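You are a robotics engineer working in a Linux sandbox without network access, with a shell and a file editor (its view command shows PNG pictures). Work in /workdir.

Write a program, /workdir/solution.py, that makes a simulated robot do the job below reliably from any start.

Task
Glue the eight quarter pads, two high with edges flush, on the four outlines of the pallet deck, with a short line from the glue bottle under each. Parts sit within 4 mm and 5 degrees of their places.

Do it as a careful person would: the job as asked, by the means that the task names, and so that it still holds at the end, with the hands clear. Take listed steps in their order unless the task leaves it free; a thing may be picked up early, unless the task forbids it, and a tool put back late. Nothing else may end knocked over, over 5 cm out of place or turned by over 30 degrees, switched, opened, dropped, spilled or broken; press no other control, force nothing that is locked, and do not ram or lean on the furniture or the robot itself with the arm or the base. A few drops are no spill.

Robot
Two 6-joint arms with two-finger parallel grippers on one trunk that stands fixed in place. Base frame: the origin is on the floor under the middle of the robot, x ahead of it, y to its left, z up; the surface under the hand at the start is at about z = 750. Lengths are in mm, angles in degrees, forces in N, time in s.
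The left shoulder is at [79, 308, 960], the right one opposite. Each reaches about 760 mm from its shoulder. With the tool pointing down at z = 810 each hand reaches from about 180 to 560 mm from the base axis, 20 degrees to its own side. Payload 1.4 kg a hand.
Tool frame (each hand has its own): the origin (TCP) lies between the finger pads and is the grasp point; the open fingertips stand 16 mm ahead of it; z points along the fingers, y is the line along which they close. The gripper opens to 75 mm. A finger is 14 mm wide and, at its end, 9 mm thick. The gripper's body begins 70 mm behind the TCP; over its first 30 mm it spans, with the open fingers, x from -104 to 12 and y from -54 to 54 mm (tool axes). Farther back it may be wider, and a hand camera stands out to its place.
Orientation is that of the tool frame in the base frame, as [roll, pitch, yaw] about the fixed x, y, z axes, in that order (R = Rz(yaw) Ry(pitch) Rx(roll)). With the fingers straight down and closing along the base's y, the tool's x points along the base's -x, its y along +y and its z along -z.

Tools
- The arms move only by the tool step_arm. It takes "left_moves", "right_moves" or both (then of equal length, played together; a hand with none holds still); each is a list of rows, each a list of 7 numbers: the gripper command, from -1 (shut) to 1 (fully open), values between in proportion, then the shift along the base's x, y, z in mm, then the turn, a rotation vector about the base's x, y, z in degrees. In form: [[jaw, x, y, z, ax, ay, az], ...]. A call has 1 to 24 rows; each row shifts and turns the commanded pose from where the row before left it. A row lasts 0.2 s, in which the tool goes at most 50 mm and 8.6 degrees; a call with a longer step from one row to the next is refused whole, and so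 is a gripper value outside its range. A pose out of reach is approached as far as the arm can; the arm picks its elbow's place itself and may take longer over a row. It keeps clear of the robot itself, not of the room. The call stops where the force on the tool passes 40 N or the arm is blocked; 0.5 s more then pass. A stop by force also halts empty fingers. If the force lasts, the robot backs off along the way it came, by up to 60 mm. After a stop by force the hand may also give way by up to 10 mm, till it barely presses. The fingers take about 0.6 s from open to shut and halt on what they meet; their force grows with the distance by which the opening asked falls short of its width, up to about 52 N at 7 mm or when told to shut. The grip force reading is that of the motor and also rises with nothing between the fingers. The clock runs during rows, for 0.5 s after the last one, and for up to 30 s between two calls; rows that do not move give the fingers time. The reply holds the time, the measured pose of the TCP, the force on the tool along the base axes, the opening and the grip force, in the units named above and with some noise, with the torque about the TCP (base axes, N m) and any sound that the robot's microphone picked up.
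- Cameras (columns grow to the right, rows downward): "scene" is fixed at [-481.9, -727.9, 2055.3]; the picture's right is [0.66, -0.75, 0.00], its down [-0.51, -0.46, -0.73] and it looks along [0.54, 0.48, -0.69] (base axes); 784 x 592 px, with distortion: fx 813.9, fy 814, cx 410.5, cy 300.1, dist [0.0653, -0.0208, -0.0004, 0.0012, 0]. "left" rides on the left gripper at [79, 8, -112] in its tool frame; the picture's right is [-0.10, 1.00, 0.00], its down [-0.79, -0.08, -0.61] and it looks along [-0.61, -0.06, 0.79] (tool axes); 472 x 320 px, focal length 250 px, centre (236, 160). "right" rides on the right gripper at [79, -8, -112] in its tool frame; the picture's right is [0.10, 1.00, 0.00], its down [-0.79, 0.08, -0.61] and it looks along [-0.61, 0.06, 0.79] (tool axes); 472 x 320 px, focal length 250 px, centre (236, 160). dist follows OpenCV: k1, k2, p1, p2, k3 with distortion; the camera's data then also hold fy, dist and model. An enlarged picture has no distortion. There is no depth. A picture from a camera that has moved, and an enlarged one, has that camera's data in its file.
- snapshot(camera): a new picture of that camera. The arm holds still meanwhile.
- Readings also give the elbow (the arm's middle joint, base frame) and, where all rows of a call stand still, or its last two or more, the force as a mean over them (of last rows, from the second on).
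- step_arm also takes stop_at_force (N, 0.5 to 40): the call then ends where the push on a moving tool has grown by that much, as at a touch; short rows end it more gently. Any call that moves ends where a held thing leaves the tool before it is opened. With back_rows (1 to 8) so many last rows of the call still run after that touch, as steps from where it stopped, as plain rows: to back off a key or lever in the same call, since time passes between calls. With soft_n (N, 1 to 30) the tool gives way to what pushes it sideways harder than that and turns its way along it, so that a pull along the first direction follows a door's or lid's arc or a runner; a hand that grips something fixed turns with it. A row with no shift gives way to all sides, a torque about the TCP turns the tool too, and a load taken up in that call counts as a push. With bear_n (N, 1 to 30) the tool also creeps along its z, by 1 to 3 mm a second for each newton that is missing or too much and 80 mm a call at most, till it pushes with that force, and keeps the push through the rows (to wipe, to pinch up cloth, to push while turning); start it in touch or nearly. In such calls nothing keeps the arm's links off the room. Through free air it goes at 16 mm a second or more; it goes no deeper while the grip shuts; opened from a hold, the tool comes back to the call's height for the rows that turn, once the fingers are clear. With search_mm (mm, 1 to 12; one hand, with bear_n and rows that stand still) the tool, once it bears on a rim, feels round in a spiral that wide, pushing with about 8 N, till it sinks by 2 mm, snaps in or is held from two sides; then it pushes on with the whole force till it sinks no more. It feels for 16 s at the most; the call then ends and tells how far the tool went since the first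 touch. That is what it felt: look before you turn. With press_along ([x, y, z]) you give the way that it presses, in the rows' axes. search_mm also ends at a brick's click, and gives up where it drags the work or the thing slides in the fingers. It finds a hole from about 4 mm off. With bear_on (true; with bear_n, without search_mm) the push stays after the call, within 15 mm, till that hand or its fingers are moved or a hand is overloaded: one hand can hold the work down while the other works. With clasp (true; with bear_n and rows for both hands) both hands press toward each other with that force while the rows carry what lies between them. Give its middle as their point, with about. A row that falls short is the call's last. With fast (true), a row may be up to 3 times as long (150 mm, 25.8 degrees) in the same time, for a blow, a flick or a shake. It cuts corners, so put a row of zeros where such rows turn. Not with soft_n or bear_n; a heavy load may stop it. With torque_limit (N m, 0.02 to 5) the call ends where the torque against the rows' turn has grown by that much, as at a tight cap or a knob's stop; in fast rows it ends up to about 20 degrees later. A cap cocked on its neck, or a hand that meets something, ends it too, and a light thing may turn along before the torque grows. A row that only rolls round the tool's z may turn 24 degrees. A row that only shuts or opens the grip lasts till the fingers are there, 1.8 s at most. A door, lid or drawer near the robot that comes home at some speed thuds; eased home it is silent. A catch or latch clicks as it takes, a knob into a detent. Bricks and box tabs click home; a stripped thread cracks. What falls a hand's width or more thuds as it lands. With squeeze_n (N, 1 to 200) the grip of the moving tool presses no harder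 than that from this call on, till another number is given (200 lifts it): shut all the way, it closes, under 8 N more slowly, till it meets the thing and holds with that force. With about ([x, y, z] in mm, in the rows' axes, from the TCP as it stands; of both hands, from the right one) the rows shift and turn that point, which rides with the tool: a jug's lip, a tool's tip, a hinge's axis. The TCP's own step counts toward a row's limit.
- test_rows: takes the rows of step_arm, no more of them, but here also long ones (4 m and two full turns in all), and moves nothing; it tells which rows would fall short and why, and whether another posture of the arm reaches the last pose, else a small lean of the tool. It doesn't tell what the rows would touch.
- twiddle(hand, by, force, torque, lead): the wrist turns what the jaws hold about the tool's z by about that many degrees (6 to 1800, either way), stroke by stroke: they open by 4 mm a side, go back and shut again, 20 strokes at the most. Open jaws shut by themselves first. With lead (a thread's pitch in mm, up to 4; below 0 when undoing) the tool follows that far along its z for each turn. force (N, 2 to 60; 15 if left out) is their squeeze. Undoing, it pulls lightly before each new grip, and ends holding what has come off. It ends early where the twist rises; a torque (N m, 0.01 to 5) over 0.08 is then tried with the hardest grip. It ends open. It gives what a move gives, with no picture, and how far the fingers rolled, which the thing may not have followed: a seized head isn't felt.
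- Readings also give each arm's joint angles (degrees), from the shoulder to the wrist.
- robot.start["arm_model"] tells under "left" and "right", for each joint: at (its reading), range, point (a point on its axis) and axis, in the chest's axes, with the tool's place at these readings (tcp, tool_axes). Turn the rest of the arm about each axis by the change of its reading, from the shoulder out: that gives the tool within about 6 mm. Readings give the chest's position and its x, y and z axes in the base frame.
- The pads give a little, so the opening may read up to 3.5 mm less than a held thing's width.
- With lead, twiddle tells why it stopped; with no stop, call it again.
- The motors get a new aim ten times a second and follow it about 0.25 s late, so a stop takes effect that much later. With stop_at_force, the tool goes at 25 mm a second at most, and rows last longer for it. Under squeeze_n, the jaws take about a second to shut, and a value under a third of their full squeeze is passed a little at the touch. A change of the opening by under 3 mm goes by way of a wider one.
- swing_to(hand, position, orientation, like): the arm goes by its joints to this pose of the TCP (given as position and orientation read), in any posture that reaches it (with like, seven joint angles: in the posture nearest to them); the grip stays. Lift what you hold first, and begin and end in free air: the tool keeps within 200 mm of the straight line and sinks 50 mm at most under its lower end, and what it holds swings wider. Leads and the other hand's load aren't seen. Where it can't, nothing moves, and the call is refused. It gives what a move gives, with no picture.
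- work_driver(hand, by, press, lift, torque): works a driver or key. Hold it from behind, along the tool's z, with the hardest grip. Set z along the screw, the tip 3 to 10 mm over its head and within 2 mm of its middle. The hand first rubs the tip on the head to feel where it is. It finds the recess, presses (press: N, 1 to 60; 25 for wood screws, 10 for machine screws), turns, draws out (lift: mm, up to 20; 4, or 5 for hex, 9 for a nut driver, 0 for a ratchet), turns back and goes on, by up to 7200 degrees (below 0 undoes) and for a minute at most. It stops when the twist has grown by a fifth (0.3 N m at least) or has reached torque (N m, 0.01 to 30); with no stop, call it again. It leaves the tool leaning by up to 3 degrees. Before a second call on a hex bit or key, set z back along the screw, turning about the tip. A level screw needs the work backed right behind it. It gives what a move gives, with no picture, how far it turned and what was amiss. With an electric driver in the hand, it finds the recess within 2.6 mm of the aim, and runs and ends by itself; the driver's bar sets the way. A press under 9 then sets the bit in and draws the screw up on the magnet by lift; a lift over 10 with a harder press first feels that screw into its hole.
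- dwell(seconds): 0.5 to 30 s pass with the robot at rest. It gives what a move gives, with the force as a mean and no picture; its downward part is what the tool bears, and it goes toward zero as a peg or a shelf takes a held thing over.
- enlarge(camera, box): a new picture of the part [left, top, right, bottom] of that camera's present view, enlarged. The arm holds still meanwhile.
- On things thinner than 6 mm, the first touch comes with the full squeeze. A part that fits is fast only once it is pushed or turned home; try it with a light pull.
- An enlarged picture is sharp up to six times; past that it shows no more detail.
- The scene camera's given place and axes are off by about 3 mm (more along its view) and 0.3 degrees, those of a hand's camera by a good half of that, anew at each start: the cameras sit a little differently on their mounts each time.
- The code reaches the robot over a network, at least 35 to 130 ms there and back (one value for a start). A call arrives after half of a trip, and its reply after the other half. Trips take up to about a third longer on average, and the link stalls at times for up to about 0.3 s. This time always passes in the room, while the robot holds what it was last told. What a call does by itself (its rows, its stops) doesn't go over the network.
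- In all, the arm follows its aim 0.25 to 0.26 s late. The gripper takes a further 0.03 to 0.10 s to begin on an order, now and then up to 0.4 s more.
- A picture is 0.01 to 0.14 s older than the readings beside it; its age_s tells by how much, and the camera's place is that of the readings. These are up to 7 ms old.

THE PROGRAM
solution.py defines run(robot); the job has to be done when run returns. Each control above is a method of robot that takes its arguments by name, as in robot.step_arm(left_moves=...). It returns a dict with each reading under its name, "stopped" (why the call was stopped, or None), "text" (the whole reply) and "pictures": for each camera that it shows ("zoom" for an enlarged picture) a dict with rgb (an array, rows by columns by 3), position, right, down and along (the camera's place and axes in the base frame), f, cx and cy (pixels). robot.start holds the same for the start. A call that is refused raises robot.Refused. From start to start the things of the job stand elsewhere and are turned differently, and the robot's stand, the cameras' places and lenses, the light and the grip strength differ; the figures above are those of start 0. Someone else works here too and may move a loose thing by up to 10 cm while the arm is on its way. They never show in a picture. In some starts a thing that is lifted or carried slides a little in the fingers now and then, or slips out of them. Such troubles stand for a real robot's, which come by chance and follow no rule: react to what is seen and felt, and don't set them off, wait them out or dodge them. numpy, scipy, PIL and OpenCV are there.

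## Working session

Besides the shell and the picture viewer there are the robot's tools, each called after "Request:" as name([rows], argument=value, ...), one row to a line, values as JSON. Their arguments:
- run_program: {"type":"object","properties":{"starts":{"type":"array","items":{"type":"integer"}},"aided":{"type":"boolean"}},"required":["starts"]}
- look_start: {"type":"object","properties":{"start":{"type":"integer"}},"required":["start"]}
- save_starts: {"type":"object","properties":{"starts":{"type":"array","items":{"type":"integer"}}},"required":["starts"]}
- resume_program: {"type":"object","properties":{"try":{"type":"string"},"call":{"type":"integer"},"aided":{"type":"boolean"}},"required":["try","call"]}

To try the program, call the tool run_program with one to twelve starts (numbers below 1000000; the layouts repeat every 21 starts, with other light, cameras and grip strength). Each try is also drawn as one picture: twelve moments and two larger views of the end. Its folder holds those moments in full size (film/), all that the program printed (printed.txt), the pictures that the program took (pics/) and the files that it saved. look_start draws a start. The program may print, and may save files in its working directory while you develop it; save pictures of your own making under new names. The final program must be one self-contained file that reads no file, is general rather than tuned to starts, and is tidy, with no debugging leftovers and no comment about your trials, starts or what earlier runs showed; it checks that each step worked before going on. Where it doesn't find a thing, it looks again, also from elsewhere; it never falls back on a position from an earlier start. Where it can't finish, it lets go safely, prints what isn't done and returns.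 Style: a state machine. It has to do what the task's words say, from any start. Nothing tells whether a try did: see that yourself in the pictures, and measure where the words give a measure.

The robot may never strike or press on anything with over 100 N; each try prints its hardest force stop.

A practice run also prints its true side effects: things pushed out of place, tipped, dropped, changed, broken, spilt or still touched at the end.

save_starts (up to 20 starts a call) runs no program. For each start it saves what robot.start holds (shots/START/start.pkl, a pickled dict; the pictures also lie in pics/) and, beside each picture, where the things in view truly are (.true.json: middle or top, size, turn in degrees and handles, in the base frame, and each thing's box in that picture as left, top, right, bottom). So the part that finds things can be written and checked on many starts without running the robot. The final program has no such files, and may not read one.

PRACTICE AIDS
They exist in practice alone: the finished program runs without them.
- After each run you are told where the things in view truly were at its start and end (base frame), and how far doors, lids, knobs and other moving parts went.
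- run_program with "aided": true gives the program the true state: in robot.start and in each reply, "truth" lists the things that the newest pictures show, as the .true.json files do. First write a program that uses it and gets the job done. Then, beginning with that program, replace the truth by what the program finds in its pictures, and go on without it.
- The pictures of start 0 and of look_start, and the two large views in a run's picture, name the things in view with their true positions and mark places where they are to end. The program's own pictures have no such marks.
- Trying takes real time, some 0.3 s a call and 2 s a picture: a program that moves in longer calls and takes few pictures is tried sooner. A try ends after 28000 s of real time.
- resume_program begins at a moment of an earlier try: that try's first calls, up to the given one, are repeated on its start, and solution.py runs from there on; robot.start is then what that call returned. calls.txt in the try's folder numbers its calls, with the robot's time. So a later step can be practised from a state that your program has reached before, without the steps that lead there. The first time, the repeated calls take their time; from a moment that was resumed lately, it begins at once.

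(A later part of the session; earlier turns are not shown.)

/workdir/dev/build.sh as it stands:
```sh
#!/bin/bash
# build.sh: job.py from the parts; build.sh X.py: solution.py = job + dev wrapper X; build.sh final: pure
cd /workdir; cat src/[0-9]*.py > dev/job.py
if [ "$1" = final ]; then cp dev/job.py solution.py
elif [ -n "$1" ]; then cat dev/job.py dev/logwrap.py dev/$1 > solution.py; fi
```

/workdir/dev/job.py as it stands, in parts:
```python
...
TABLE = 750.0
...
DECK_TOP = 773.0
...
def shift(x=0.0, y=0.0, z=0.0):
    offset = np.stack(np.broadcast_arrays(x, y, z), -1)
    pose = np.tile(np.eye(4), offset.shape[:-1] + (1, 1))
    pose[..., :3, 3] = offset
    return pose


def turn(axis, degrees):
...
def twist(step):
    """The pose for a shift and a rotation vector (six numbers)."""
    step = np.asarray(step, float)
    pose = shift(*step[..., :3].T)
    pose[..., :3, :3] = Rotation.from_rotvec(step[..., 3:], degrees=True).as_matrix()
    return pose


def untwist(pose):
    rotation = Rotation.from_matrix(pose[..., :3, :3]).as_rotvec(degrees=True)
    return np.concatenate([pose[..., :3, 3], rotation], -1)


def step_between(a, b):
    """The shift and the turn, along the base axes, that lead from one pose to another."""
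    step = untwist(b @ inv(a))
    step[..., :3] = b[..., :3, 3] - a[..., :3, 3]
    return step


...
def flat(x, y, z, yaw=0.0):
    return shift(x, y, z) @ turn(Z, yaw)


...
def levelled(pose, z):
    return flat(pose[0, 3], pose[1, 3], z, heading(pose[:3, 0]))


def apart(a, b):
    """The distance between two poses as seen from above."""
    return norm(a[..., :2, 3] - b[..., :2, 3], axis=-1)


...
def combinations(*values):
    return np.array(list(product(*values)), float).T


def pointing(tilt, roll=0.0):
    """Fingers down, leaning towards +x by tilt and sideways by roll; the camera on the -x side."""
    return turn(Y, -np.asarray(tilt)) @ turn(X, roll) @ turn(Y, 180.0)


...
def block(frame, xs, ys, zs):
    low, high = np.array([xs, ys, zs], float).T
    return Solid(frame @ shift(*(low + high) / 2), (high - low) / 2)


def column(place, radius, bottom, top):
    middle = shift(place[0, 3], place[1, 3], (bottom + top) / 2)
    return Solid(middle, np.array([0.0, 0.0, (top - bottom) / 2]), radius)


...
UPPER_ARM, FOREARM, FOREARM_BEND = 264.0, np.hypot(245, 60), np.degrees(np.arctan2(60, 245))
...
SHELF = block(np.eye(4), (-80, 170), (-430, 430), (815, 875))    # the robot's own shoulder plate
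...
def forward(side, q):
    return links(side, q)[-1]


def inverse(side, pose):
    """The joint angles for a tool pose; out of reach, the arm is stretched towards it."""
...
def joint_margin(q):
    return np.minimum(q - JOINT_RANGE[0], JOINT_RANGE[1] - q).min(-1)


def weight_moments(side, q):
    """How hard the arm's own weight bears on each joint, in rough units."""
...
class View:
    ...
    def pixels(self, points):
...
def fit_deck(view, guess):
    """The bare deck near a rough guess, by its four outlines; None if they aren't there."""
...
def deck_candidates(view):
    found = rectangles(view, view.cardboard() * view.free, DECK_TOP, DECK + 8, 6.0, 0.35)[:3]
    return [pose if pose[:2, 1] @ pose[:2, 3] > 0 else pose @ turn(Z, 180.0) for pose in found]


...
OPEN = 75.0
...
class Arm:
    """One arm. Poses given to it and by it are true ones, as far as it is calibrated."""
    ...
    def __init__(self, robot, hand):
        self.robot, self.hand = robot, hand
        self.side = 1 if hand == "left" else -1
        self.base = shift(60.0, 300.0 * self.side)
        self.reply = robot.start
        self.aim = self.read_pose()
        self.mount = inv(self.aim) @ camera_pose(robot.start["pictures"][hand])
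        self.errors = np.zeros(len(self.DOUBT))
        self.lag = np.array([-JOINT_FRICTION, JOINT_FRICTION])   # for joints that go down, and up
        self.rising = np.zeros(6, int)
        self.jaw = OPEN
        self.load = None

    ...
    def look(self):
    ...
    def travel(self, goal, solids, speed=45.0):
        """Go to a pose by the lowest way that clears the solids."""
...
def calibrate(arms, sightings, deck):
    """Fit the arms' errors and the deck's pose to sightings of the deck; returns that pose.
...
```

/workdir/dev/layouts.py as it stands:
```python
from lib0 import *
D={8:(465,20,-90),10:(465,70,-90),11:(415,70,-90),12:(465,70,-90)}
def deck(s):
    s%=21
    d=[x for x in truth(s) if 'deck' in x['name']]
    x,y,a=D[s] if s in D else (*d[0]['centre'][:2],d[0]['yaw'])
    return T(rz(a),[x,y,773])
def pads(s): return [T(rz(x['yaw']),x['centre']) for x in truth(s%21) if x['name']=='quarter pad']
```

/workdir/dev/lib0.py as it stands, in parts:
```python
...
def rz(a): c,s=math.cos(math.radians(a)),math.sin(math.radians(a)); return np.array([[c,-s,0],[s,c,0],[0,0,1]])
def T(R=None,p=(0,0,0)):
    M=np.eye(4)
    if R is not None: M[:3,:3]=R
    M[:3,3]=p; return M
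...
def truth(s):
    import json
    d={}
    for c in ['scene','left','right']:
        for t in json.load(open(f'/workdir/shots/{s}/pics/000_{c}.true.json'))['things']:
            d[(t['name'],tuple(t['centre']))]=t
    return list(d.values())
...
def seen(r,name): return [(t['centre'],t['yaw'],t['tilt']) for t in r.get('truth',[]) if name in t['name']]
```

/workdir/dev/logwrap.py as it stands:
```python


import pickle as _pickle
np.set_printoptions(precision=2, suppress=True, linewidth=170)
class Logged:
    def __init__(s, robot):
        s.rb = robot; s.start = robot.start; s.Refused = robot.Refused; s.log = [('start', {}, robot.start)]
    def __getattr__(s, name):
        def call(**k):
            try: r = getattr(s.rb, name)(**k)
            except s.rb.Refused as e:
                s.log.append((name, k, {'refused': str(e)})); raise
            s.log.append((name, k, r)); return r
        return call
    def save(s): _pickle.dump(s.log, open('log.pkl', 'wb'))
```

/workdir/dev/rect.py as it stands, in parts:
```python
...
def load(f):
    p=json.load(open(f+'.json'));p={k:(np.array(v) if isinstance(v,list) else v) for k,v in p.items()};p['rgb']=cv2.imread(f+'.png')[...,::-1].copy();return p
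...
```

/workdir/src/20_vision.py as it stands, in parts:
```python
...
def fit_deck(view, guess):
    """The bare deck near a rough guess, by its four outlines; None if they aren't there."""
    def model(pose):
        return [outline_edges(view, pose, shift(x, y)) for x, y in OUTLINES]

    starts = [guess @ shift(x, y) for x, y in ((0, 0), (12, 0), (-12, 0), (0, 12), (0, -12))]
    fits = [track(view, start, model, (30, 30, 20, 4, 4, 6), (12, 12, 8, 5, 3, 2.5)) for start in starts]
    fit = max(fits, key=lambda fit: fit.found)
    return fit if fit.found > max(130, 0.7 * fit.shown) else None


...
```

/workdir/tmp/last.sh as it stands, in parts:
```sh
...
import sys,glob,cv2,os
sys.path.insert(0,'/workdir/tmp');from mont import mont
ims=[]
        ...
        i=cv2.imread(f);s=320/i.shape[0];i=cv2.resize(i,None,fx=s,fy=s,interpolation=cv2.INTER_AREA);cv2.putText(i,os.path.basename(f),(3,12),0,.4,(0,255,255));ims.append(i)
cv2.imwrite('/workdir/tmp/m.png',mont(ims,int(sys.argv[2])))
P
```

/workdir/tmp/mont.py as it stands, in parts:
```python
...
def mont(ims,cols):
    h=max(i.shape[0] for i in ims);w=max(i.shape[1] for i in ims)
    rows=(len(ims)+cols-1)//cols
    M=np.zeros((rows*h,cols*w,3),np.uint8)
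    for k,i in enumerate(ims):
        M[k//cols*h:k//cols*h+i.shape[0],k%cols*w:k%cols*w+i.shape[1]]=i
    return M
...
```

```bash
cd /workdir/dev; cat > x_collect.py <<'P'
def bench_solids(deck):
    f=levelled(deck,0)
    return [SHELF, block(f,(-1500,1500),(-170,1000),(600,TABLE)), block(f,(-160,160),(-114,114),(TABLE,DECK_TOP)),
        block(f,(-1000,-432),(-130,150),(TABLE,860)), block(f,(-1000,-450),(105,200),(TABLE,890)),
        block(f,(485,1200),(-60,700),(TABLE,930)),
        block(f@shift(0,255,TABLE)@turn(X,-20),(-1000,70),(0,200),(0,290)),
        column(f@shift(90,180),30,TABLE,910)]
def viewpoints(arm,target,ranges,solids,tilts=(-15,0,15,30)):
    az,tilt,far=combinations(np.arange(0,360,15),tilts,ranges)
    poses=flat(*target,az)@pointing(tilt)@shift(far*0.4-79,0,112-far*0.92)
    q,room=arm.room(poses,OPEN,solids)
    ok=(room>25)&(joint_margin(q)>6)&(q[:,2]>FOREARM_BEND+25)
    return poses[ok],q[ok]
def run(robot):
    rb=Logged(robot)
    try: go(rb)
    finally: rb.save()
def go(rb):
    import time
    L,R=arms=[Arm(rb,h) for h in('left','right')]
    safe=[SHELF,block(np.eye(4),(-900,1500),(-1500,1500),(600,930))]
    def park(a): a.travel(a.base@turn(Z,a.side*60)@shift(260,0,1030)@pointing(15),safe)
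    park(R)
    L.travel(L.base@turn(Z,-15)@shift(290,0,1090)@pointing(8),safe)
    v=L.look();deck=None
    for g in deck_candidates(v):
        f=fit_deck(v,g)
        print('cand',untwist(g),f and (f.found,f.shown))
        if f: break
    sight=[(L,v.reading,inv(v.camera)@f.pose,inv(f.information))]
    deck=calibrate(arms,sight,levelled(f.pose,DECK_TOP));print(untwist(deck))
    use=[a for a in arms if apart(a.base,deck)<670]
    for a in use:
        sol=bench_solids(deck)
        P,Q=viewpoints(a,deck[:3,3],(270,340,420),sol);seen=[a.q];print(a.hand,len(P))
        for k in range(9):
            d=np.min([norm((Q-q)*[1,1,1,1,1,.5],axis=1) for q in seen],0);i=d.argmax();seen.append(Q[i])
            t=time.time();a.travel(P[i],sol);e=step_between(a.pose,P[i]);v=a.look()
            f=fit_deck(v,deck)
            if not f:
                for g in deck_candidates(v)[:1]: f=fit_deck(v,g)
            print(a.reply['time_s'],Q[i].round(),'err',e,f and (f.found,f.shown,untwist(inv(deck)@f.pose)))
            if f and apart(f.pose,deck)<60:
                sight.append((a,v.reading,inv(v.camera)@f.pose,inv(f.information)));deck=calibrate(arms,sight,deck)
        print(a.errors,untwist(deck))
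        for x,y in product((-290,0,290),(-30,200)):
            t=deck@shift(x,y,7)
            if min(use,key=lambda b:apart(b.base,t)) is not a: continue
            P,Q=viewpoints(a,t[:3,3],(340,400,480),sol,(0,15,30))
            i=(norm(P[:,:3,3]-t[:3,3],axis=1)+abs(Q[:,5])+2*(180+P[:,2,2]*180)).argmin()
            a.travel(P[i],sol);a.look()
        if a is not use[-1]: park(a)
    rb.snapshot(camera='scene')
P
./build.sh x_collect.py
```

```text
(no output)
```

Request:
run_program(starts=[0,9,17,20], aided=true)

```text
start 0: the program ran to its end; ended at 93 s after 55 calls; force stops 0; side effects: none; picture: runs/013_start0/film.png
truly, at the start (base frame, mm): quarter pad middle [353.0, -152.0, 765.0], turned 53.0 degrees; quarter pad middle [382.0, 396.0, 765.0], turned -126.0 degrees; quarter pad middle [452.0, -242.0, 765.0], turned 92.0 degrees; quarter pad middle [637.0, 153.0, 765.0], turned 180.0 degrees; quarter pad middle [550.0, -166.0, 765.0], turned -70.0 degrees; quarter pad middle [515.0, 412.0, 765.0], turned 123.0 degrees; quarter pad middle [694.0, -111.0, 765.0], turned 11.0 degrees; quarter pad middle [634.0, 294.0, 765.0], turned 85.0 degrees; short wall middle [364.0, 655.0, 808.0], turned -90.0 degrees; short wall middle [397.0, 655.0, 808.0], turned -90.0 degrees; white divider middle [430.0, 655.0, 800.0], turned -90.0 degrees; corner protector middle [495.0, -452.0, 830.0], turned 10.0 degrees; long wall middle [463.0, 655.0, 808.0], turned -90.0 degrees; long wall middle [496.0, 655.0, 808.0], turned -90.0 degrees; corner post middle [595.0, 590.0, 821.0], turned 180.0 degrees; pallet deck middle [465.0, 120.0, 765.0], turned -90.0 degrees
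truly, at the end (base frame, mm): quarter pad middle [353.0, -152.0, 765.0], turned 53.0 degrees; quarter pad middle [382.0, 396.0, 765.0], turned -126.0 degrees; quarter pad middle [452.0, -242.0, 765.0], turned 92.0 degrees; quarter pad middle [637.0, 153.0, 765.0], turned 180.0 degrees; quarter pad middle [550.0, -166.0, 765.0], turned -70.0 degrees; quarter pad middle [515.0, 412.0, 765.0], turned 123.0 degrees; quarter pad middle [694.0, -111.0, 765.0], turned 11.0 degrees; quarter pad middle [634.0, 294.0, 765.0], turned 85.0 degrees; foam-tipped glue bottle middle [645.0, 30.0, 839.0], turned -90.0 degrees; corner protector middle [495.0, -452.0, 830.0], turned 10.0 degrees; short wall middle [364.0, 655.0, 808.0], turned -90.0 degrees; short wall middle [397.0, 655.0, 808.0], turned -90.0 degrees; white divider middle [430.0, 655.0, 800.0], turned -90.0 degrees; pallet deck middle [465.0, 120.0, 765.0], turned -90.0 degrees; long wall middle [463.0, 655.0, 808.0], turned -90.0 degrees; corner protector middle [672.0, -516.0, 830.0], turned 29.0 degrees
2  0.21 -0.25 -0.09] (213, 242, array([0.53, 2.5 , 0.9 , 0.35, 0.63, 0.34]))
10.7 [ 62.  20.  84.  77. 120.  93.] err [ 0.69  0.78 -0.35  0.15  0.11  0.08] None
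15.3 [ -7.  -5. 113.  60.  62. -64.] err [ 0.64 -1.19 -0.41 -0.3  -0.19 -0.06] (246, 298, array([-3.16,  4.94, -0.07,  0.96,  0.02,  0.28]))
19.2 [ 38.  33.  81.  64. 105. -97.] err [ 1.12  0.35 -2.52  0.02  0.14 -0.1 ] (217, 217, array([ 3.14,  3.17,  2.8 , -0.37, -0.36, -0.15]))
27.4 [ 14.  30.  85.  61.  75. 104.] err [-0.05  0.9   2.06  0.02  0.13  0.27] (160, 160, array([-1.74,  0.98, -0.01,  0.33, -0.49,  0.28]))
34.5 [  7.  40.  74.  70.  60. -99.] err [-1.56 -0.19  0.31 -0.36  0.12  0.1 ] (202, 220, array([-0.35, -1.19, -1.12, -0.41, -0.41,  0.06]))
39.0 [ 55. -14. 121.  55. 114.  51.] err [-0.5  -0.19 -1.99  0.22 -0.17 -0.34] None
42.0 [ 23.  21.  97.  47.  84. -22.] err [ 1.1  -0.03  0.29  0.02 -0.19  0.02] (227, 229, array([-1.  ,  0.87, -0.19, -0.12, -0.29,  0.14]))
44.1 [ 20. -29. 132.  48.  85.  -9.] err [ 0.52 -2.84 -0.84 -0.59  0.07 -0.52] None
[ 0.   -1.05  0.36  1.13 -1.5   3.14 -0.    0.08  0.07  0.68  0.25 -0.   -2.26  2.12  2.82 -0.07 -0.08 -0.07] [455.81 111.67 773.    -0.    -0.   -91.27]
right 29
62.3 [ 72.  35.  63.  72. 118.  69.] err [ 1.84 -0.93 -0.16 -0.26 -0.5  -0.15] (237, 282, array([13.18, 25.16, -1.38, -0.34, -2.25,  0.26]))
67.7 [ 21.  31.  68.  69.  62. -66.] err [-0.18  0.48  1.44  0.51 -0.24  0.23] (277, 304, array([-12.19, -13.01,  -5.67,  -3.01,  -0.6 ,  -0.15]))
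71.2 [ 47.   1. 109.  40.  91.   2.] err [-0.54  1.15 -1.56 -0.44  0.03 -0.15] None
74.0 [46. 56. 41. 68. 90.  1.] err [-2.   -1.1  -7.55 -0.83  0.45 -0.22] (241, 241, array([ 1.13, -0.21, -3.27, -0.39, -0.17, -0.  ]))
76.8 [ 55.  38.  79.  39. 109.  36.] err [ 0.64 -1.68  3.66  0.42 -0.17  0.12] (239, 255, array([-1.23, -0.06,  1.69, -0.14,  0.18,  0.1 ]))
80.1 [ 38.  37.  81.  38.  72. -33.] err [ 0.49  0.19  2.62 -0.02 -0.17 -0.15] (227, 248, array([-0.94,  0.99, -0.38, -0.01,  0.31, -0.04]))
82.3 [ 26.  15.  92.  52.  68. -45.] err [-2.71 -1.37 -1.72 -0.38  0.87  0.25] (275, 304, array([ 0.73, -1.48, -3.96, -0.33, -0.06, -0.02]))
85.1 [47. 30. 58. 77. 90.  2.] err [ 0.23  0.04  4.78  0.44 -0.54  0.15] (287, 287, array([-0.14, -0.77, -0.57, -0.16, -0.22,  0.15]))
87.6 [ 67.  17.  89.  54. 113.  48.] err [-0.7  -0.32 -0.62  0.07  0.01 -0.31] None
[ 1.72 -0.22 -0.29 -3.2  -0.79 -1.75 -0.    0.02  0.01  0.61  0.59  0.   -0.56 -1.71 -2.97  0.04 -0.19 -0.18] [466.98 136.19 773.     0.     0.   -87.75]

start 9: the program crashed; ended at 8 s after 3 calls; force stops 0; side effects: none; picture: runs/013_start9/film.png
truly, at the start (base frame, mm): quarter pad middle [374.0, 134.0, 765.0], turned 170.0 degrees; quarter pad middle [39.0, 506.0, 765.0], turned -167.0 degrees; quarter pad middle [493.0, 167.0, 765.0], turned -32.0 degrees; quarter pad middle [93.0, 613.0, 765.0], turned -58.0 degrees; quarter pad middle [528.0, 245.0, 765.0], turned -45.0 degrees; quarter pad middle [316.0, 593.0, 765.0], turned -61.0 degrees; quarter pad middle [564.0, 532.0, 765.0], turned 23.0 degrees; quarter pad middle [156.0, 717.0, 765.0], turned -41.0 degrees; corner post middle [39.0, 802.0, 821.0], turned -135.0 degrees; long wall middle [-100.0, 755.0, 808.0], turned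 -45.0 degrees; long wall middle [-77.0, 779.0, 808.0], turned -45.0 degrees; short wall middle [-147.0, 709.0, 808.0], turned -45.0 degrees; white divider middle [-124.0, 732.0, 800.0], turned -45.0 degrees; short wall middle [-170.0, 685.0, 808.0], turned -45.0 degrees; corner post middle [-4.0, 845.0, 821.0], turned 135.0 degrees; pallet deck middle [279.0, 378.0, 765.0], turned -45.0 degrees
truly, at the end (base frame, mm): quarter pad middle [374.0, 134.0, 765.0], turned 170.0 degrees; quarter pad middle [39.0, 506.0, 765.0], turned -167.0 degrees; quarter pad middle [493.0, 167.0, 765.0], turned -32.0 degrees; quarter pad middle [528.0, 245.0, 765.0], turned -45.0 degrees; quarter pad middle [564.0, 532.0, 765.0], turned 23.0 degrees; quarter pad middle [156.0, 717.0, 765.0], turned -41.0 degrees; foam-tipped glue bottle middle [470.0, 442.0, 839.0], turned -45.0 degrees; pallet deck middle [279.0, 378.0, 765.0], turned -45.0 degrees
cand [ 740. -116.  773.    0.    0.  -30.] None
cand [ 932.    40.   773.    -0.    -0.  -157.5] None
Traceback (most recent call last):
  File "solution.py", line 656, in run
    try: go(rb)
         ~~^^^^
  File "solution.py", line 670, in go
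    sight=[(L,v.reading,inv(v.camera)@f.pose,inv(f.information))]
                                      ^^^^^^
AttributeError: 'NoneType' object has no attribute 'pose'

start 17: the program ran to its end; ended at 92 s after 55 calls; force stops 0; side effects: none; picture: runs/013_start17/film.png
truly, at the start (base frame, mm): quarter pad middle [481.0, -167.0, 765.0], turned 11.0 degrees; quarter pad middle [351.0, 396.0, 765.0], turned 174.0 degrees; quarter pad middle [729.0, 87.0, 765.0], turned 25.0 degrees; quarter pad middle [362.0, 524.0, 765.0], turned -128.0 degrees; quarter pad middle [342.0, -93.0, 765.0], turned 26.0 degrees; quarter pad middle [587.0, 322.0, 765.0], turned -74.0 degrees; quarter pad middle [595.0, -189.0, 765.0], turned 88.0 degrees; quarter pad middle [530.0, 495.0, 765.0], turned -170.0 degrees; short wall middle [314.0, 705.0, 808.0], turned -90.0 degrees; short wall middle [347.0, 705.0, 808.0], turned -90.0 degrees; white divider middle [380.0, 705.0, 800.0], turned -90.0 degrees; long wall middle [413.0, 705.0, 808.0], turned -90.0 degrees; corner protector middle [445.0, -402.0, 830.0], turned 10.0 degrees; long wall middle [446.0, 705.0, 808.0], turned -90.0 degrees; corner post middle [545.0, 640.0, 821.0], turned 180.0 degrees; pallet deck middle [415.0, 170.0, 765.0], turned -90.0 degrees
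truly, at the end (base frame, mm): quarter pad middle [481.0, -167.0, 765.0], turned 11.0 degrees; quarter pad middle [351.0, 396.0, 765.0], turned 174.0 degrees; quarter pad middle [729.0, 87.0, 765.0], turned 25.0 degrees; quarter pad middle [362.0, 524.0, 765.0], turned -128.0 degrees; quarter pad middle [342.0, -93.0, 765.0], turned 26.0 degrees; quarter pad middle [587.0, 322.0, 765.0], turned -74.0 degrees; quarter pad middle [595.0, -189.0, 765.0], turned 88.0 degrees; quarter pad middle [530.0, 495.0, 765.0], turned -170.0 degrees; foam-tipped glue bottle middle [595.0, 80.0, 839.0], turned -90.0 degrees; corner protector middle [445.0, -402.0, 830.0], turned 10.0 degrees; short wall middle [314.0, 705.0, 808.0], turned -90.0 degrees; short wall middle [347.0, 705.0, 808.0], turned -90.0 degrees; white divider middle [380.0, 705.0, 800.0], turned -90.0 degrees; long wall middle [413.0, 705.0, 808.0], turned -90.0 degrees; pallet deck middle [415.0, 170.0, 765.0], turned -90.0 degrees; corner protector middle [622.0, -466.0, 830.0], turned 29.0 degrees
   5. 103.  74. 120.  93.] err [-0.57  0.67 -0.91  0.22 -0.55  0.32] None
22.5 [  34.   20.  101.   56.  105. -102.] err [ 0.04  1.66 -2.07 -0.19  0.3  -0.18] (225, 225, array([-2.08, -0.07, -0.06, -0.13, -0.27,  0.09]))
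30.6 [ 6. 22. 98. 59. 75. 96.] err [ 2.15 -1.5   0.7  -0.24 -0.55 -0.39] (159, 159, array([-0.8 , -1.42, -0.22, -0.17, -0.13,  0.17]))
35.4 [  0. -39. 135.  57.  76. -26.] err [-2.5  -2.28 -1.41 -0.62  0.94 -0.48] (269, 304, array([-0.95, -0.16, -0.55, -0.16,  0.06,  0.09]))
39.0 [   4.   27.   76.   80.   75. -102.] err [0.43 5.48 0.85 0.4  0.17 0.54] (236, 236, array([ 1.92, -2.22, -0.34, -0.31, -0.1 , -0.39]))
43.5 [ 52. -30. 131.  60. 113.  48.] err [ 1.04  0.78  1.3   0.09 -0.25  0.06] (244, 287, array([ 1.42, -0.57,  1.03,  0.02, -0.14, -0.01]))
45.5 [ 23. -13. 108.  71.  92.   8.] err [ 0.79 -1.06  0.55 -0.32  0.16  0.39] (295, 295, array([-0.85, -0.23,  0.39, -0.28, -0.03,  0.06]))
[-0.   -0.44  0.33 -1.23  0.28 -2.3   0.    0.02 -0.01  0.19  0.23  0.    1.43 -0.89 -0.67 -0.02  0.05  0.06] [420.17 171.08 773.    -0.    -0.   -90.14]
right 18
63.4 [ 75.  28.  73.  63. 116.  56.] err [ 2.   -3.28  0.24 -0.35 -0.71 -0.2 ] (257, 295, array([23.87,  5.43, -2.34, -0.83, -1.33, -1.87]))
67.9 [ 30.  28.  73.  62.  64. -56.] err [ 0.87  2.03  3.16  0.67 -0.28  0.28] (278, 304, array([-1.89, -7.9 , -9.57, -2.47, -1.33, -0.05]))
71.2 [ 58.   7. 103.  41.  97.  12.] err [-2.71 -3.68 -3.27 -0.65  0.37 -0.11] (252, 299, array([-1.19,  0.74,  0.82, -0.23,  0.2 ,  0.17]))
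73.4 [50. 36. 83. 31. 85. -8.] err [ 1.31  1.97 -0.66  0.41 -0.28 -0.26] (239, 250, array([-0.51,  0.48, -0.87, -0.23,  0.08, -0.02]))
75.7 [ 37.  14.  93.  48.  72. -34.] err [-0.23 -2.   -0.61 -0.47  0.29  0.04] (278, 304, array([ 0.75,  0.06, -0.95, -0.14,  0.07,  0.09]))
78.2 [ 43.  47.  63.  48.  68. -43.] err [ 4.47  4.49  1.92  0.92 -0.97 -0.04] (197, 220, array([-3.13, -3.39, -0.55,  0.  ,  0.26,  0.36]))
81.4 [ 63.  27.  87.  40. 106.  29.] err [-1.55 -4.71 -0.52 -0.7   0.19 -0.22] (261, 287, array([-0.4 , -0.48,  0.84, -0.27, -0.11, -0.01]))
83.7 [ 63.  47.  63.  48. 112.  43.] err [ 0.49  1.12 -1.29 -0.02  0.21  0.15] (228, 239, array([ 2.02,  0.99,  0.63, -0.36, -0.09, -0.31]))
86.6 [ 47.   7. 103.  41.  84. -11.] err [-0.27 -0.9  -2.83 -0.2   0.52  0.14] (272, 297, array([ 1.07,  1.11, -0.55, -0.09, -0.06,  0.17]))
[ 0.75  0.04 -0.39 -2.92 -0.69 -2.58  0.    0.04 -0.    0.09  0.21 -0.    0.64 -0.58 -0.52  0.   -0.32 -0.37] [422.56 176.44 773.     0.     0.   -89.  ]

start 20: the program ran to its end; ended at 90 s after 54 calls; force stops 0; side effects: none; picture: runs/013_start20/film.png
truly, at the start (base frame, mm): quarter pad middle [339.0, -94.0, 765.0], turned -92.0 degrees; quarter pad middle [312.0, 532.0, 765.0], turned 152.0 degrees; quarter pad middle [420.0, -105.0, 765.0], turned -95.0 degrees; quarter pad middle [332.0, 405.0, 765.0], turned -90.0 degrees; quarter pad middle [514.0, -92.0, 765.0], turned -105.0 degrees; quarter pad middle [594.0, 214.0, 765.0], turned 90.0 degrees; quarter pad middle [713.0, -81.0, 765.0], turned -136.0 degrees; quarter pad middle [495.0, 466.0, 765.0], turned 169.0 degrees; short wall middle [314.0, 705.0, 808.0], turned -90.0 degrees; short wall middle [347.0, 705.0, 808.0], turned -90.0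 degrees; corner protector middle [445.0, -402.0, 830.0], turned 10.0 degrees; white divider middle [380.0, 705.0, 800.0], turned -90.0 degrees; long wall middle [413.0, 705.0, 808.0], turned -90.0 degrees; long wall middle [446.0, 705.0, 808.0], turned -90.0 degrees; corner post middle [545.0, 640.0, 821.0], turned 180.0 degrees; pallet deck middle [415.0, 170.0, 765.0], turned -90.0 degrees
truly, at the end (base frame, mm): quarter pad middle [339.0, -94.0, 765.0], turned -92.0 degrees; quarter pad middle [312.0, 532.0, 765.0], turned 152.0 degrees; quarter pad middle [420.0, -105.0, 765.0], turned -95.0 degrees; quarter pad middle [332.0, 405.0, 765.0], turned -90.0 degrees; quarter pad middle [514.0, -92.0, 765.0], turned -105.0 degrees; quarter pad middle [594.0, 214.0, 765.0], turned 90.0 degrees; quarter pad middle [713.0, -81.0, 765.0], turned -136.0 degrees; foam-tipped glue bottle middle [595.0, 80.0, 839.0], turned -90.0 degrees; short wall middle [314.0, 705.0, 808.0], turned -90.0 degrees; corner protector middle [445.0, -402.0, 830.0], turned 10.0 degrees; short wall middle [347.0, 705.0, 808.0], turned -90.0 degrees; white divider middle [380.0, 705.0, 800.0], turned -90.0 degrees; long wall middle [413.0, 705.0, 808.0], turned -90.0 degrees; pallet deck middle [415.0, 170.0, 765.0], turned -90.0 degrees; long wall middle [446.0, 705.0, 808.0], turned -90.0 degrees; corner protector middle [622.0, -466.0, 830.0], turned 29.0 degrees
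113.  68.  60. -82.] err [ 0.97 -1.41  0.5  -0.59  0.03 -0.4 ] (269, 292, array([-2.53, -1.65, -3.45, -0.6 ,  0.42,  0.08]))
19.6 [  33.   19.  101.   56.  105. -102.] err [ 0.48  0.28 -0.38  0.2   0.1   0.34] (219, 219, array([ 2.75, -1.31,  0.2 , -0.36, -0.47, -0.29]))
27.7 [ 6. 22. 98. 59. 75. 96.] err [-1.1  -0.71  1.24 -0.36 -0.28 -0.09] (155, 155, array([-0.23, -1.4 , -0.21, -0.24, -0.37,  0.21]))
32.5 [ -1. -39. 135.  58.  75. -27.] err [ 0.96  1.29 -0.55  0.43 -0.1  -0.15] (270, 304, array([ 0.35,  0.2 , -1.08, -0.07,  0.02,  0.02]))
36.0 [   4.   27.   76.   80.   75. -102.] err [-0.77 -0.64 -0.48 -0.43  0.5   0.55] (247, 247, array([ 1.08, -2.47, -0.55, -0.43, -0.23, -0.3 ]))
40.4 [ 52. -30. 131.  60. 113.  48.] err [ 0.92  0.41 -0.02 -0.01 -0.5   0.13] (245, 284, array([ 0.61,  0.44,  0.72, -0.08, -0.4 ,  0.18]))
42.3 [ 23. -13. 108.  71.  92.   7.] err [ 0.09 -0.42  1.12 -0.15 -0.08 -0.33] (291, 291, array([-0.73, -0.01, -0.66, -0.43, -0.12,  0.14]))
[ 0.   -0.09  0.23 -0.56 -0.4  -3.99  0.    0.01  0.01 -0.06  1.4  -0.    0.43 -1.27 -0.39 -0.28 -0.01  0.05] [416.59 169.31 773.    -0.    -0.   -90.64]
right 25
60.4 [ 71.  54.  40.  75. 118.  68.] err [ 3.12  1.51 -0.7  -0.18 -0.8   0.1 ] (232, 272, array([-4.98, -4.19,  5.78, -0.53,  1.02,  0.76]))
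64.5 [ 37.  13.  94.  48.  72. -34.] err [-1.34  1.95  0.48  0.3   0.11  0.16] (272, 304, array([ 0.98,  2.93, -1.69, -0.54,  0.01, -0.1 ]))
66.9 [ 41.  59.  40.  67.  63. -61.] err [ 0.91  0.36  1.27 -0.15 -0.24  0.11] (211, 228, array([-0.69, -5.01, -3.55, -0.22,  0.18,  0.31]))
71.1 [ 69.  14.  94.  48. 108.  35.] err [ 0.29 -0.31 -0.05 -0.23 -0.22 -0.18] None
74.0 [ 50.  37.  47.  82.  87. -10.] err [-0.32 -0.62  1.73  0.31 -0.24  0.12] (249, 269, array([ 1.51,  2.14, -0.9 , -0.44, -0.06,  0.01]))
76.7 [ 63.  46.  65.  48. 112.  44.] err [ 0.31  0.47  1.42  0.17 -0.12 -0.13] (215, 236, array([-0.09, -1.57,  0.79, -0.33, -0.02,  0.04]))
79.6 [51. 35. 84. 31. 85. -8.] err [ 0.44  0.94  2.56  0.08 -0.06  0.04] (228, 240, array([ 0.85,  0.81,  0.56, -0.1 ,  0.18, -0.18]))
82.5 [ 43.  46.  65.  47.  69. -43.] err [-0.77 -0.1   0.87  0.02  0.12  0.28] (172, 199, array([ 1.04, -0.47, -0.93,  0.01,  0.28, -0.07]))
84.7 [ 30.  27.  75.  62.  64. -56.] err [-1.56  0.03 -0.58  0.08  0.08 -0.12] (274, 304, array([ 1.33,  0.69, -0.74,  0.07,  0.09, -0.06]))
[-0.11  0.16 -0.23  0.07  0.67 -0.23 -0.    0.03  0.03  0.26  0.13  0.    1.62  0.2   2.09  0.08 -0.04 -0.09] [417.68 171.14 773.    -0.    -0.   -90.04]
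```

```bash
cd /workdir/dev; cat > lay20.py <<'P'
P
python3 - <<'P'
import re
s=open('/workdir/dev/layouts.py').read()
s=s.replace("12:(465,70,-90)}","12:(465,70,-90),20:(415,170,-90)}").replace("d=[x for x in truth(s) if","d=[] if s in D else [x for x in truth(s) if")
s=s.replace("def pads(s): return","P20=[(339,-94,-92),(312,532,152),(420,-105,-95),(332,405,-90),(514,-92,-105),(594,214,90),(713,-81,-136),(495,466,169)]\ndef pads(s):\n    if s%21==20: return [T(rz(a),[x,y,765]) for x,y,a in P20]\n    return")
open('/workdir/dev/layouts.py','w').write(s)
P
rm lay20.py; cat > util.py <<'P'
import pickle,time,sys,glob,numpy as np,cv2,layouts
sys.path.insert(0,'/workdir/tmp');from mont import mont
import job
from job import *
np.set_printoptions(precision=2,suppress=True,linewidth=170)
def log(run): return pickle.load(open(glob.glob(f'/workdir/runs/{run}*/log.pkl')[0],'rb'))
def snaps(L): return [(i,k['camera'],r['pictures'][k['camera']]) for i,(n,k,r) in enumerate(L) if n=='snapshot']
def bgr(p,t=''):
    im=np.clip(p['rgb'] if isinstance(p,dict) else p.rgb,0,255).astype(np.uint8)[...,::-1].copy();cv2.putText(im,str(t),(3,12),0,.45,(0,255,255));return im
def show(ims,cols=3,sc=1):
    m=mont(ims,cols);cv2.imwrite('/workdir/tmp/m.png',cv2.resize(m,None,fx=sc,fy=sc,interpolation=cv2.INTER_AREA))
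def dots(im,v,P,c=(0,255,0)):
    for u in v.pixels(P).reshape(-1,2): cv2.circle(im,(int(u[0]*16),int(u[1]*16)),8,c,-1,cv2.LINE_8,4)
class Fake:
    def __init__(s,L): s.start=L[0][2];s.L=L
    def snapshot(s,camera): return s.L[s.i][2]
def view_at(arm,L,i):
    arm.robot.i=i;arm.reply=[x[2] for x in L[:i] if 'time_s' in x[2]][-1];return arm.look()
P
python3 - <<'P'
from util import *
a=snaps(log('013_start0'));b=snaps(log('013_start9'))
show([bgr(b[0][2],'s9')]+[bgr(a[k][2],k) for k in (0,2,7,9,10,11,12,21)],3,.9)
P
```

```text
(no output)
```

View /workdir/tmp/m.png

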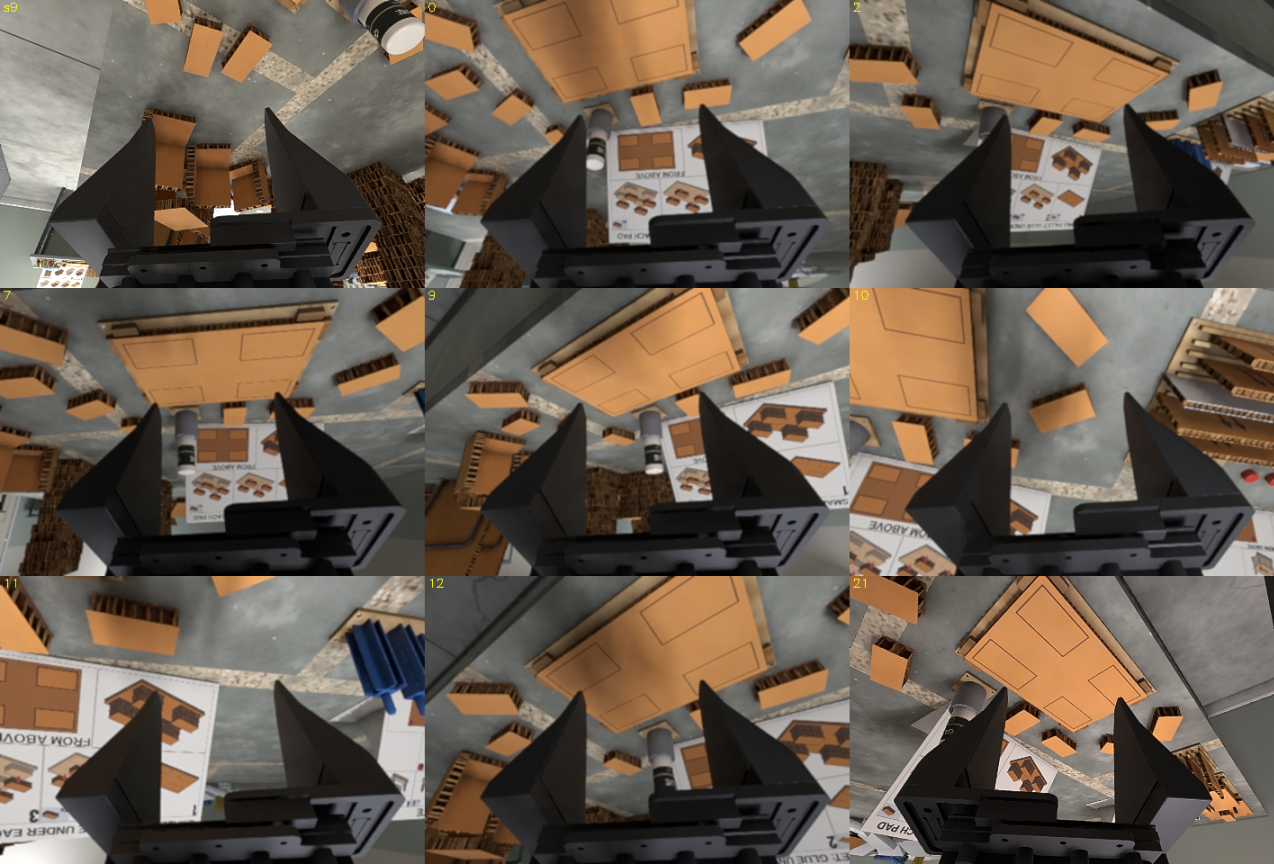

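```bash
cd /workdir/dev; sed -i 's/max(130, 0.7 \* fit.shown)/max(110, 0.5 * fit.shown)/' ../src/20_vision.py; ./build.sh; cat > t_cal.py <<'P'
from util import *
import os
data={}
if os.path.exists('cal.pkl'): data=pickle.load(open('cal.pkl','rb'))
else:
  for s in (0,17,20):
    L=log(f'013_start{s}');D=layouts.deck(s);rb=Fake(L)
    for h in('left','right'):
        a=Arm(rb,h);aim=a.aim.copy();out=[];sight=[]
        for i,(n,k,r) in enumerate(L):
            if n=='step_arm' and h+'_moves' in k:
                for row in k[h+'_moves']:
                    t=twist([0,0,0,*row[4:]])@aim;t[:3,3]=aim[:3,3]+row[1:4];aim=t
            if n=='snapshot' and k['camera']==h:
                v=view_at(a,L,i);f=fit_deck(v,D)
                if not f:
                    for g in deck_candidates(v)[:1]: f=fit_deck(v,g)
                if f and apart(f.pose,D)<60: out.append((v.reading,inv(v.camera)@f.pose,inv(f.information),inverse(a.side,aim)-v.reading))
        data[s,h]=(a.mount,D,out)
  pickle.dump(data,open('cal.pkl','wb'))
floor = np.diag([0.8, 0.8, 0.6, 0.1, 0.1, 0.15]) ** 2
for (s,h),(mount,D,out) in data.items():
    side=1 if h=='left' else -1
    q,seen,cov,lag=(np.array(p) for p in zip(*out));tau=weight_moments(side,q)
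    for mode in range(3):
        def err(x):
            dq=x[:6]+x[6:12]*tau-(mode==1)*x[18:24]*np.sign(lag)+(mode==2)*x[18:24]*np.tanh(tau*5)
            return untwist(inv(forward(side,q+dq)@mount@twist(x[12:18])@seen)@D)
        sd=np.r_[[2.]*6,.01,.1,.1,.5,.5,.01,[2.]*3,[.2]*3,[.2]*6]
        r=least_squares(lambda x:np.r_[x/sd,np.linalg.solve(np.linalg.cholesky(cov+floor),err(x)[...,None]).ravel()],np.zeros(24))
        print(s,h,len(q),mode,round(r.cost,1),r.x[:6],r.x[7:11],r.x[12:18],r.x[18:],err(r.x).std(0))
P
python3 t_cal.py
```

```text
0 left 10 0 89.1 [-1.48  0.3  -1.14  1.42 -1.57  2.98] [0.02 0.11 0.73 0.44] [-1.81  2.09  3.25 -0.04 -0.23 -0.16] [0. 0. 0. 0. 0. 0.] [2.26 1.18 1.03 0.21 0.2  0.16]
0 left 10 1 50.6 [-1.51  0.41 -0.99  1.37 -1.64  3.  ] [0.03 0.05 0.72 0.79] [-2.3   2.37  2.43 -0.06 -0.21 -0.14] [0.2  0.12 0.04 0.01 0.22 0.02] [1.29 1.15 0.66 0.19 0.16 0.1 ]
0 left 10 2 87.1 [-1.48  0.36 -1.14  1.35 -1.57  2.98] [0.01 0.11 0.46 0.17] [-1.85  2.23  3.03 -0.04 -0.23 -0.16] [ 0.    0.   -0.01  0.16  0.11  0.  ] [2.27 0.99 1.06 0.21 0.21 0.15]
0 right 8 0 57.6 [ 0.67 -3.45  2.75 -3.78 -0.86 -0.67] [0.12 0.02 0.1  0.77] [ 3.29 -5.11 -6.66 -0.01 -0.49 -0.47] [0. 0. 0. 0. 0. 0.] [1.06 0.94 0.84 0.1  0.26 0.09]
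0 right 8 1 51.3 [ 0.69 -3.19  2.46 -3.75 -0.79 -0.64] [0.11 0.05 0.28 0.54] [ 3.33 -5.48 -6.83 -0.09 -0.46 -0.44] [ 0.05  0.02  0.13  0.15  0.12 -0.02] [0.97 1.01 0.67 0.11 0.24 0.05]
0 right 8 2 57.1 [ 0.68 -3.46  2.75 -3.76 -0.86 -0.67] [0.13 0.01 0.11 0.51] [ 3.28 -5.18 -6.43 -0.05 -0.49 -0.47] [-0.   -0.03  0.03  0.02  0.14  0.  ] [1.08 0.92 0.85 0.1  0.26 0.1 ]
17 left 10 0 27.3 [ 0.35 -1.4   1.24 -1.47  0.25 -1.84] [ 0.09 -0.    0.33 -0.14] [ 0.31  0.21 -2.42 -0.01  0.18  0.15] [0. 0. 0. 0. 0. 0.] [0.88 0.83 0.46 0.21 0.14 0.13]
17 left 10 1 26.2 [ 0.34 -1.42  1.25 -1.47  0.24 -1.85] [ 0.09  0.    0.25 -0.08] [ 0.24  0.17 -2.52  0.    0.19  0.16] [0.03 0.07 0.09 0.06 0.01 0.02] [0.9  0.82 0.43 0.2  0.13 0.13]
17 left 10 2 25.7 [ 0.36 -1.39  1.21 -1.5   0.26 -1.83] [ 0.09  0.    0.03 -0.01] [ 0.3   0.26 -2.52 -0.02  0.18  0.15] [-0.   -0.    0.01  0.16 -0.04  0.  ] [0.92 0.74 0.42 0.21 0.13 0.13]
17 right 9 0 59.1 [ 0.91 -2.2   1.65 -3.38 -0.66 -1.61] [ 0.12  0.02 -0.18  0.37] [ 4.03 -1.84 -3.4  -0.02 -0.64 -0.62] [0. 0. 0. 0. 0. 0.] [1.09 1.21 0.8  0.12 0.16 0.15]
17 right 9 1 51.7 [ 0.92 -2.15  1.73 -3.61 -0.61 -1.6 ] [0.11 0.03 0.   0.09] [ 3.96 -1.39 -3.6  -0.03 -0.6  -0.59] [ 0.1  -0.07 -0.06 -0.01  0.11  0.08] [1.25 0.84 0.73 0.11 0.16 0.08]
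17 right 9 2 58.9 [ 0.91 -2.19  1.65 -3.35 -0.66 -1.61] [ 0.12  0.02 -0.14  0.25] [ 4.01 -1.77 -3.29 -0.05 -0.64 -0.62] [-0.   -0.02  0.02 -0.04  0.07  0.  ] [1.1  1.21 0.8  0.12 0.16 0.15]
20 left 11 0 41.8 [-0.02 -0.43  0.55 -0.66 -0.37 -3.41] [0.04 0.01 0.14 1.15] [-0.69 -0.87 -1.08 -0.3   0.12  0.15] [0. 0. 0. 0. 0. 0.] [0.65 0.76 0.56 0.18 0.17 0.17]
20 left 11 1 33.4 [ 0.05 -0.39  0.6  -0.59 -0.37 -3.36] [ 0.03 -0.01  0.01  0.89] [-0.6  -1.06 -1.11 -0.31  0.14  0.17] [ 0.09  0.04  0.08  0.1  -0.04  0.07] [0.48 0.55 0.54 0.18 0.16 0.12]
20 left 11 2 38.8 [-0.02 -0.44  0.59 -0.76 -0.37 -3.41] [ 0.04  0.02 -0.17  0.57] [-0.7  -0.56 -1.39 -0.29  0.12  0.15] [0.   0.04 0.01 0.14 0.22 0.  ] [0.72 0.63 0.56 0.19 0.15 0.17]
20 right 8 0 29.2 [ 0.01 -0.54  0.42 -0.02  0.63 -0.16] [0.06 0.02 0.15 0.17] [ 1.83 -0.73  1.47  0.09 -0.08 -0.11] [0. 0. 0. 0. 0. 0.] [0.81 1.18 0.8  0.13 0.11 0.12]
20 right 8 1 16.0 [ 0.06 -0.23  0.15  0.12  0.66 -0.11] [0.05 0.   0.17 0.17] [ 1.57 -1.22  0.58  0.02 -0.11 -0.13] [ 0.18  0.02  0.   -0.    0.09  0.07] [0.26 0.48 0.83 0.11 0.1  0.06]
20 right 8 2 29.2 [ 0.01 -0.53  0.41 -0.01  0.64 -0.15] [0.06 0.02 0.15 0.22] [ 1.83 -0.71  1.42  0.1  -0.08 -0.11] [ 0.   -0.01  0.   -0.03 -0.03  0.  ] [0.81 1.17 0.8  0.13 0.11 0.12]
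```

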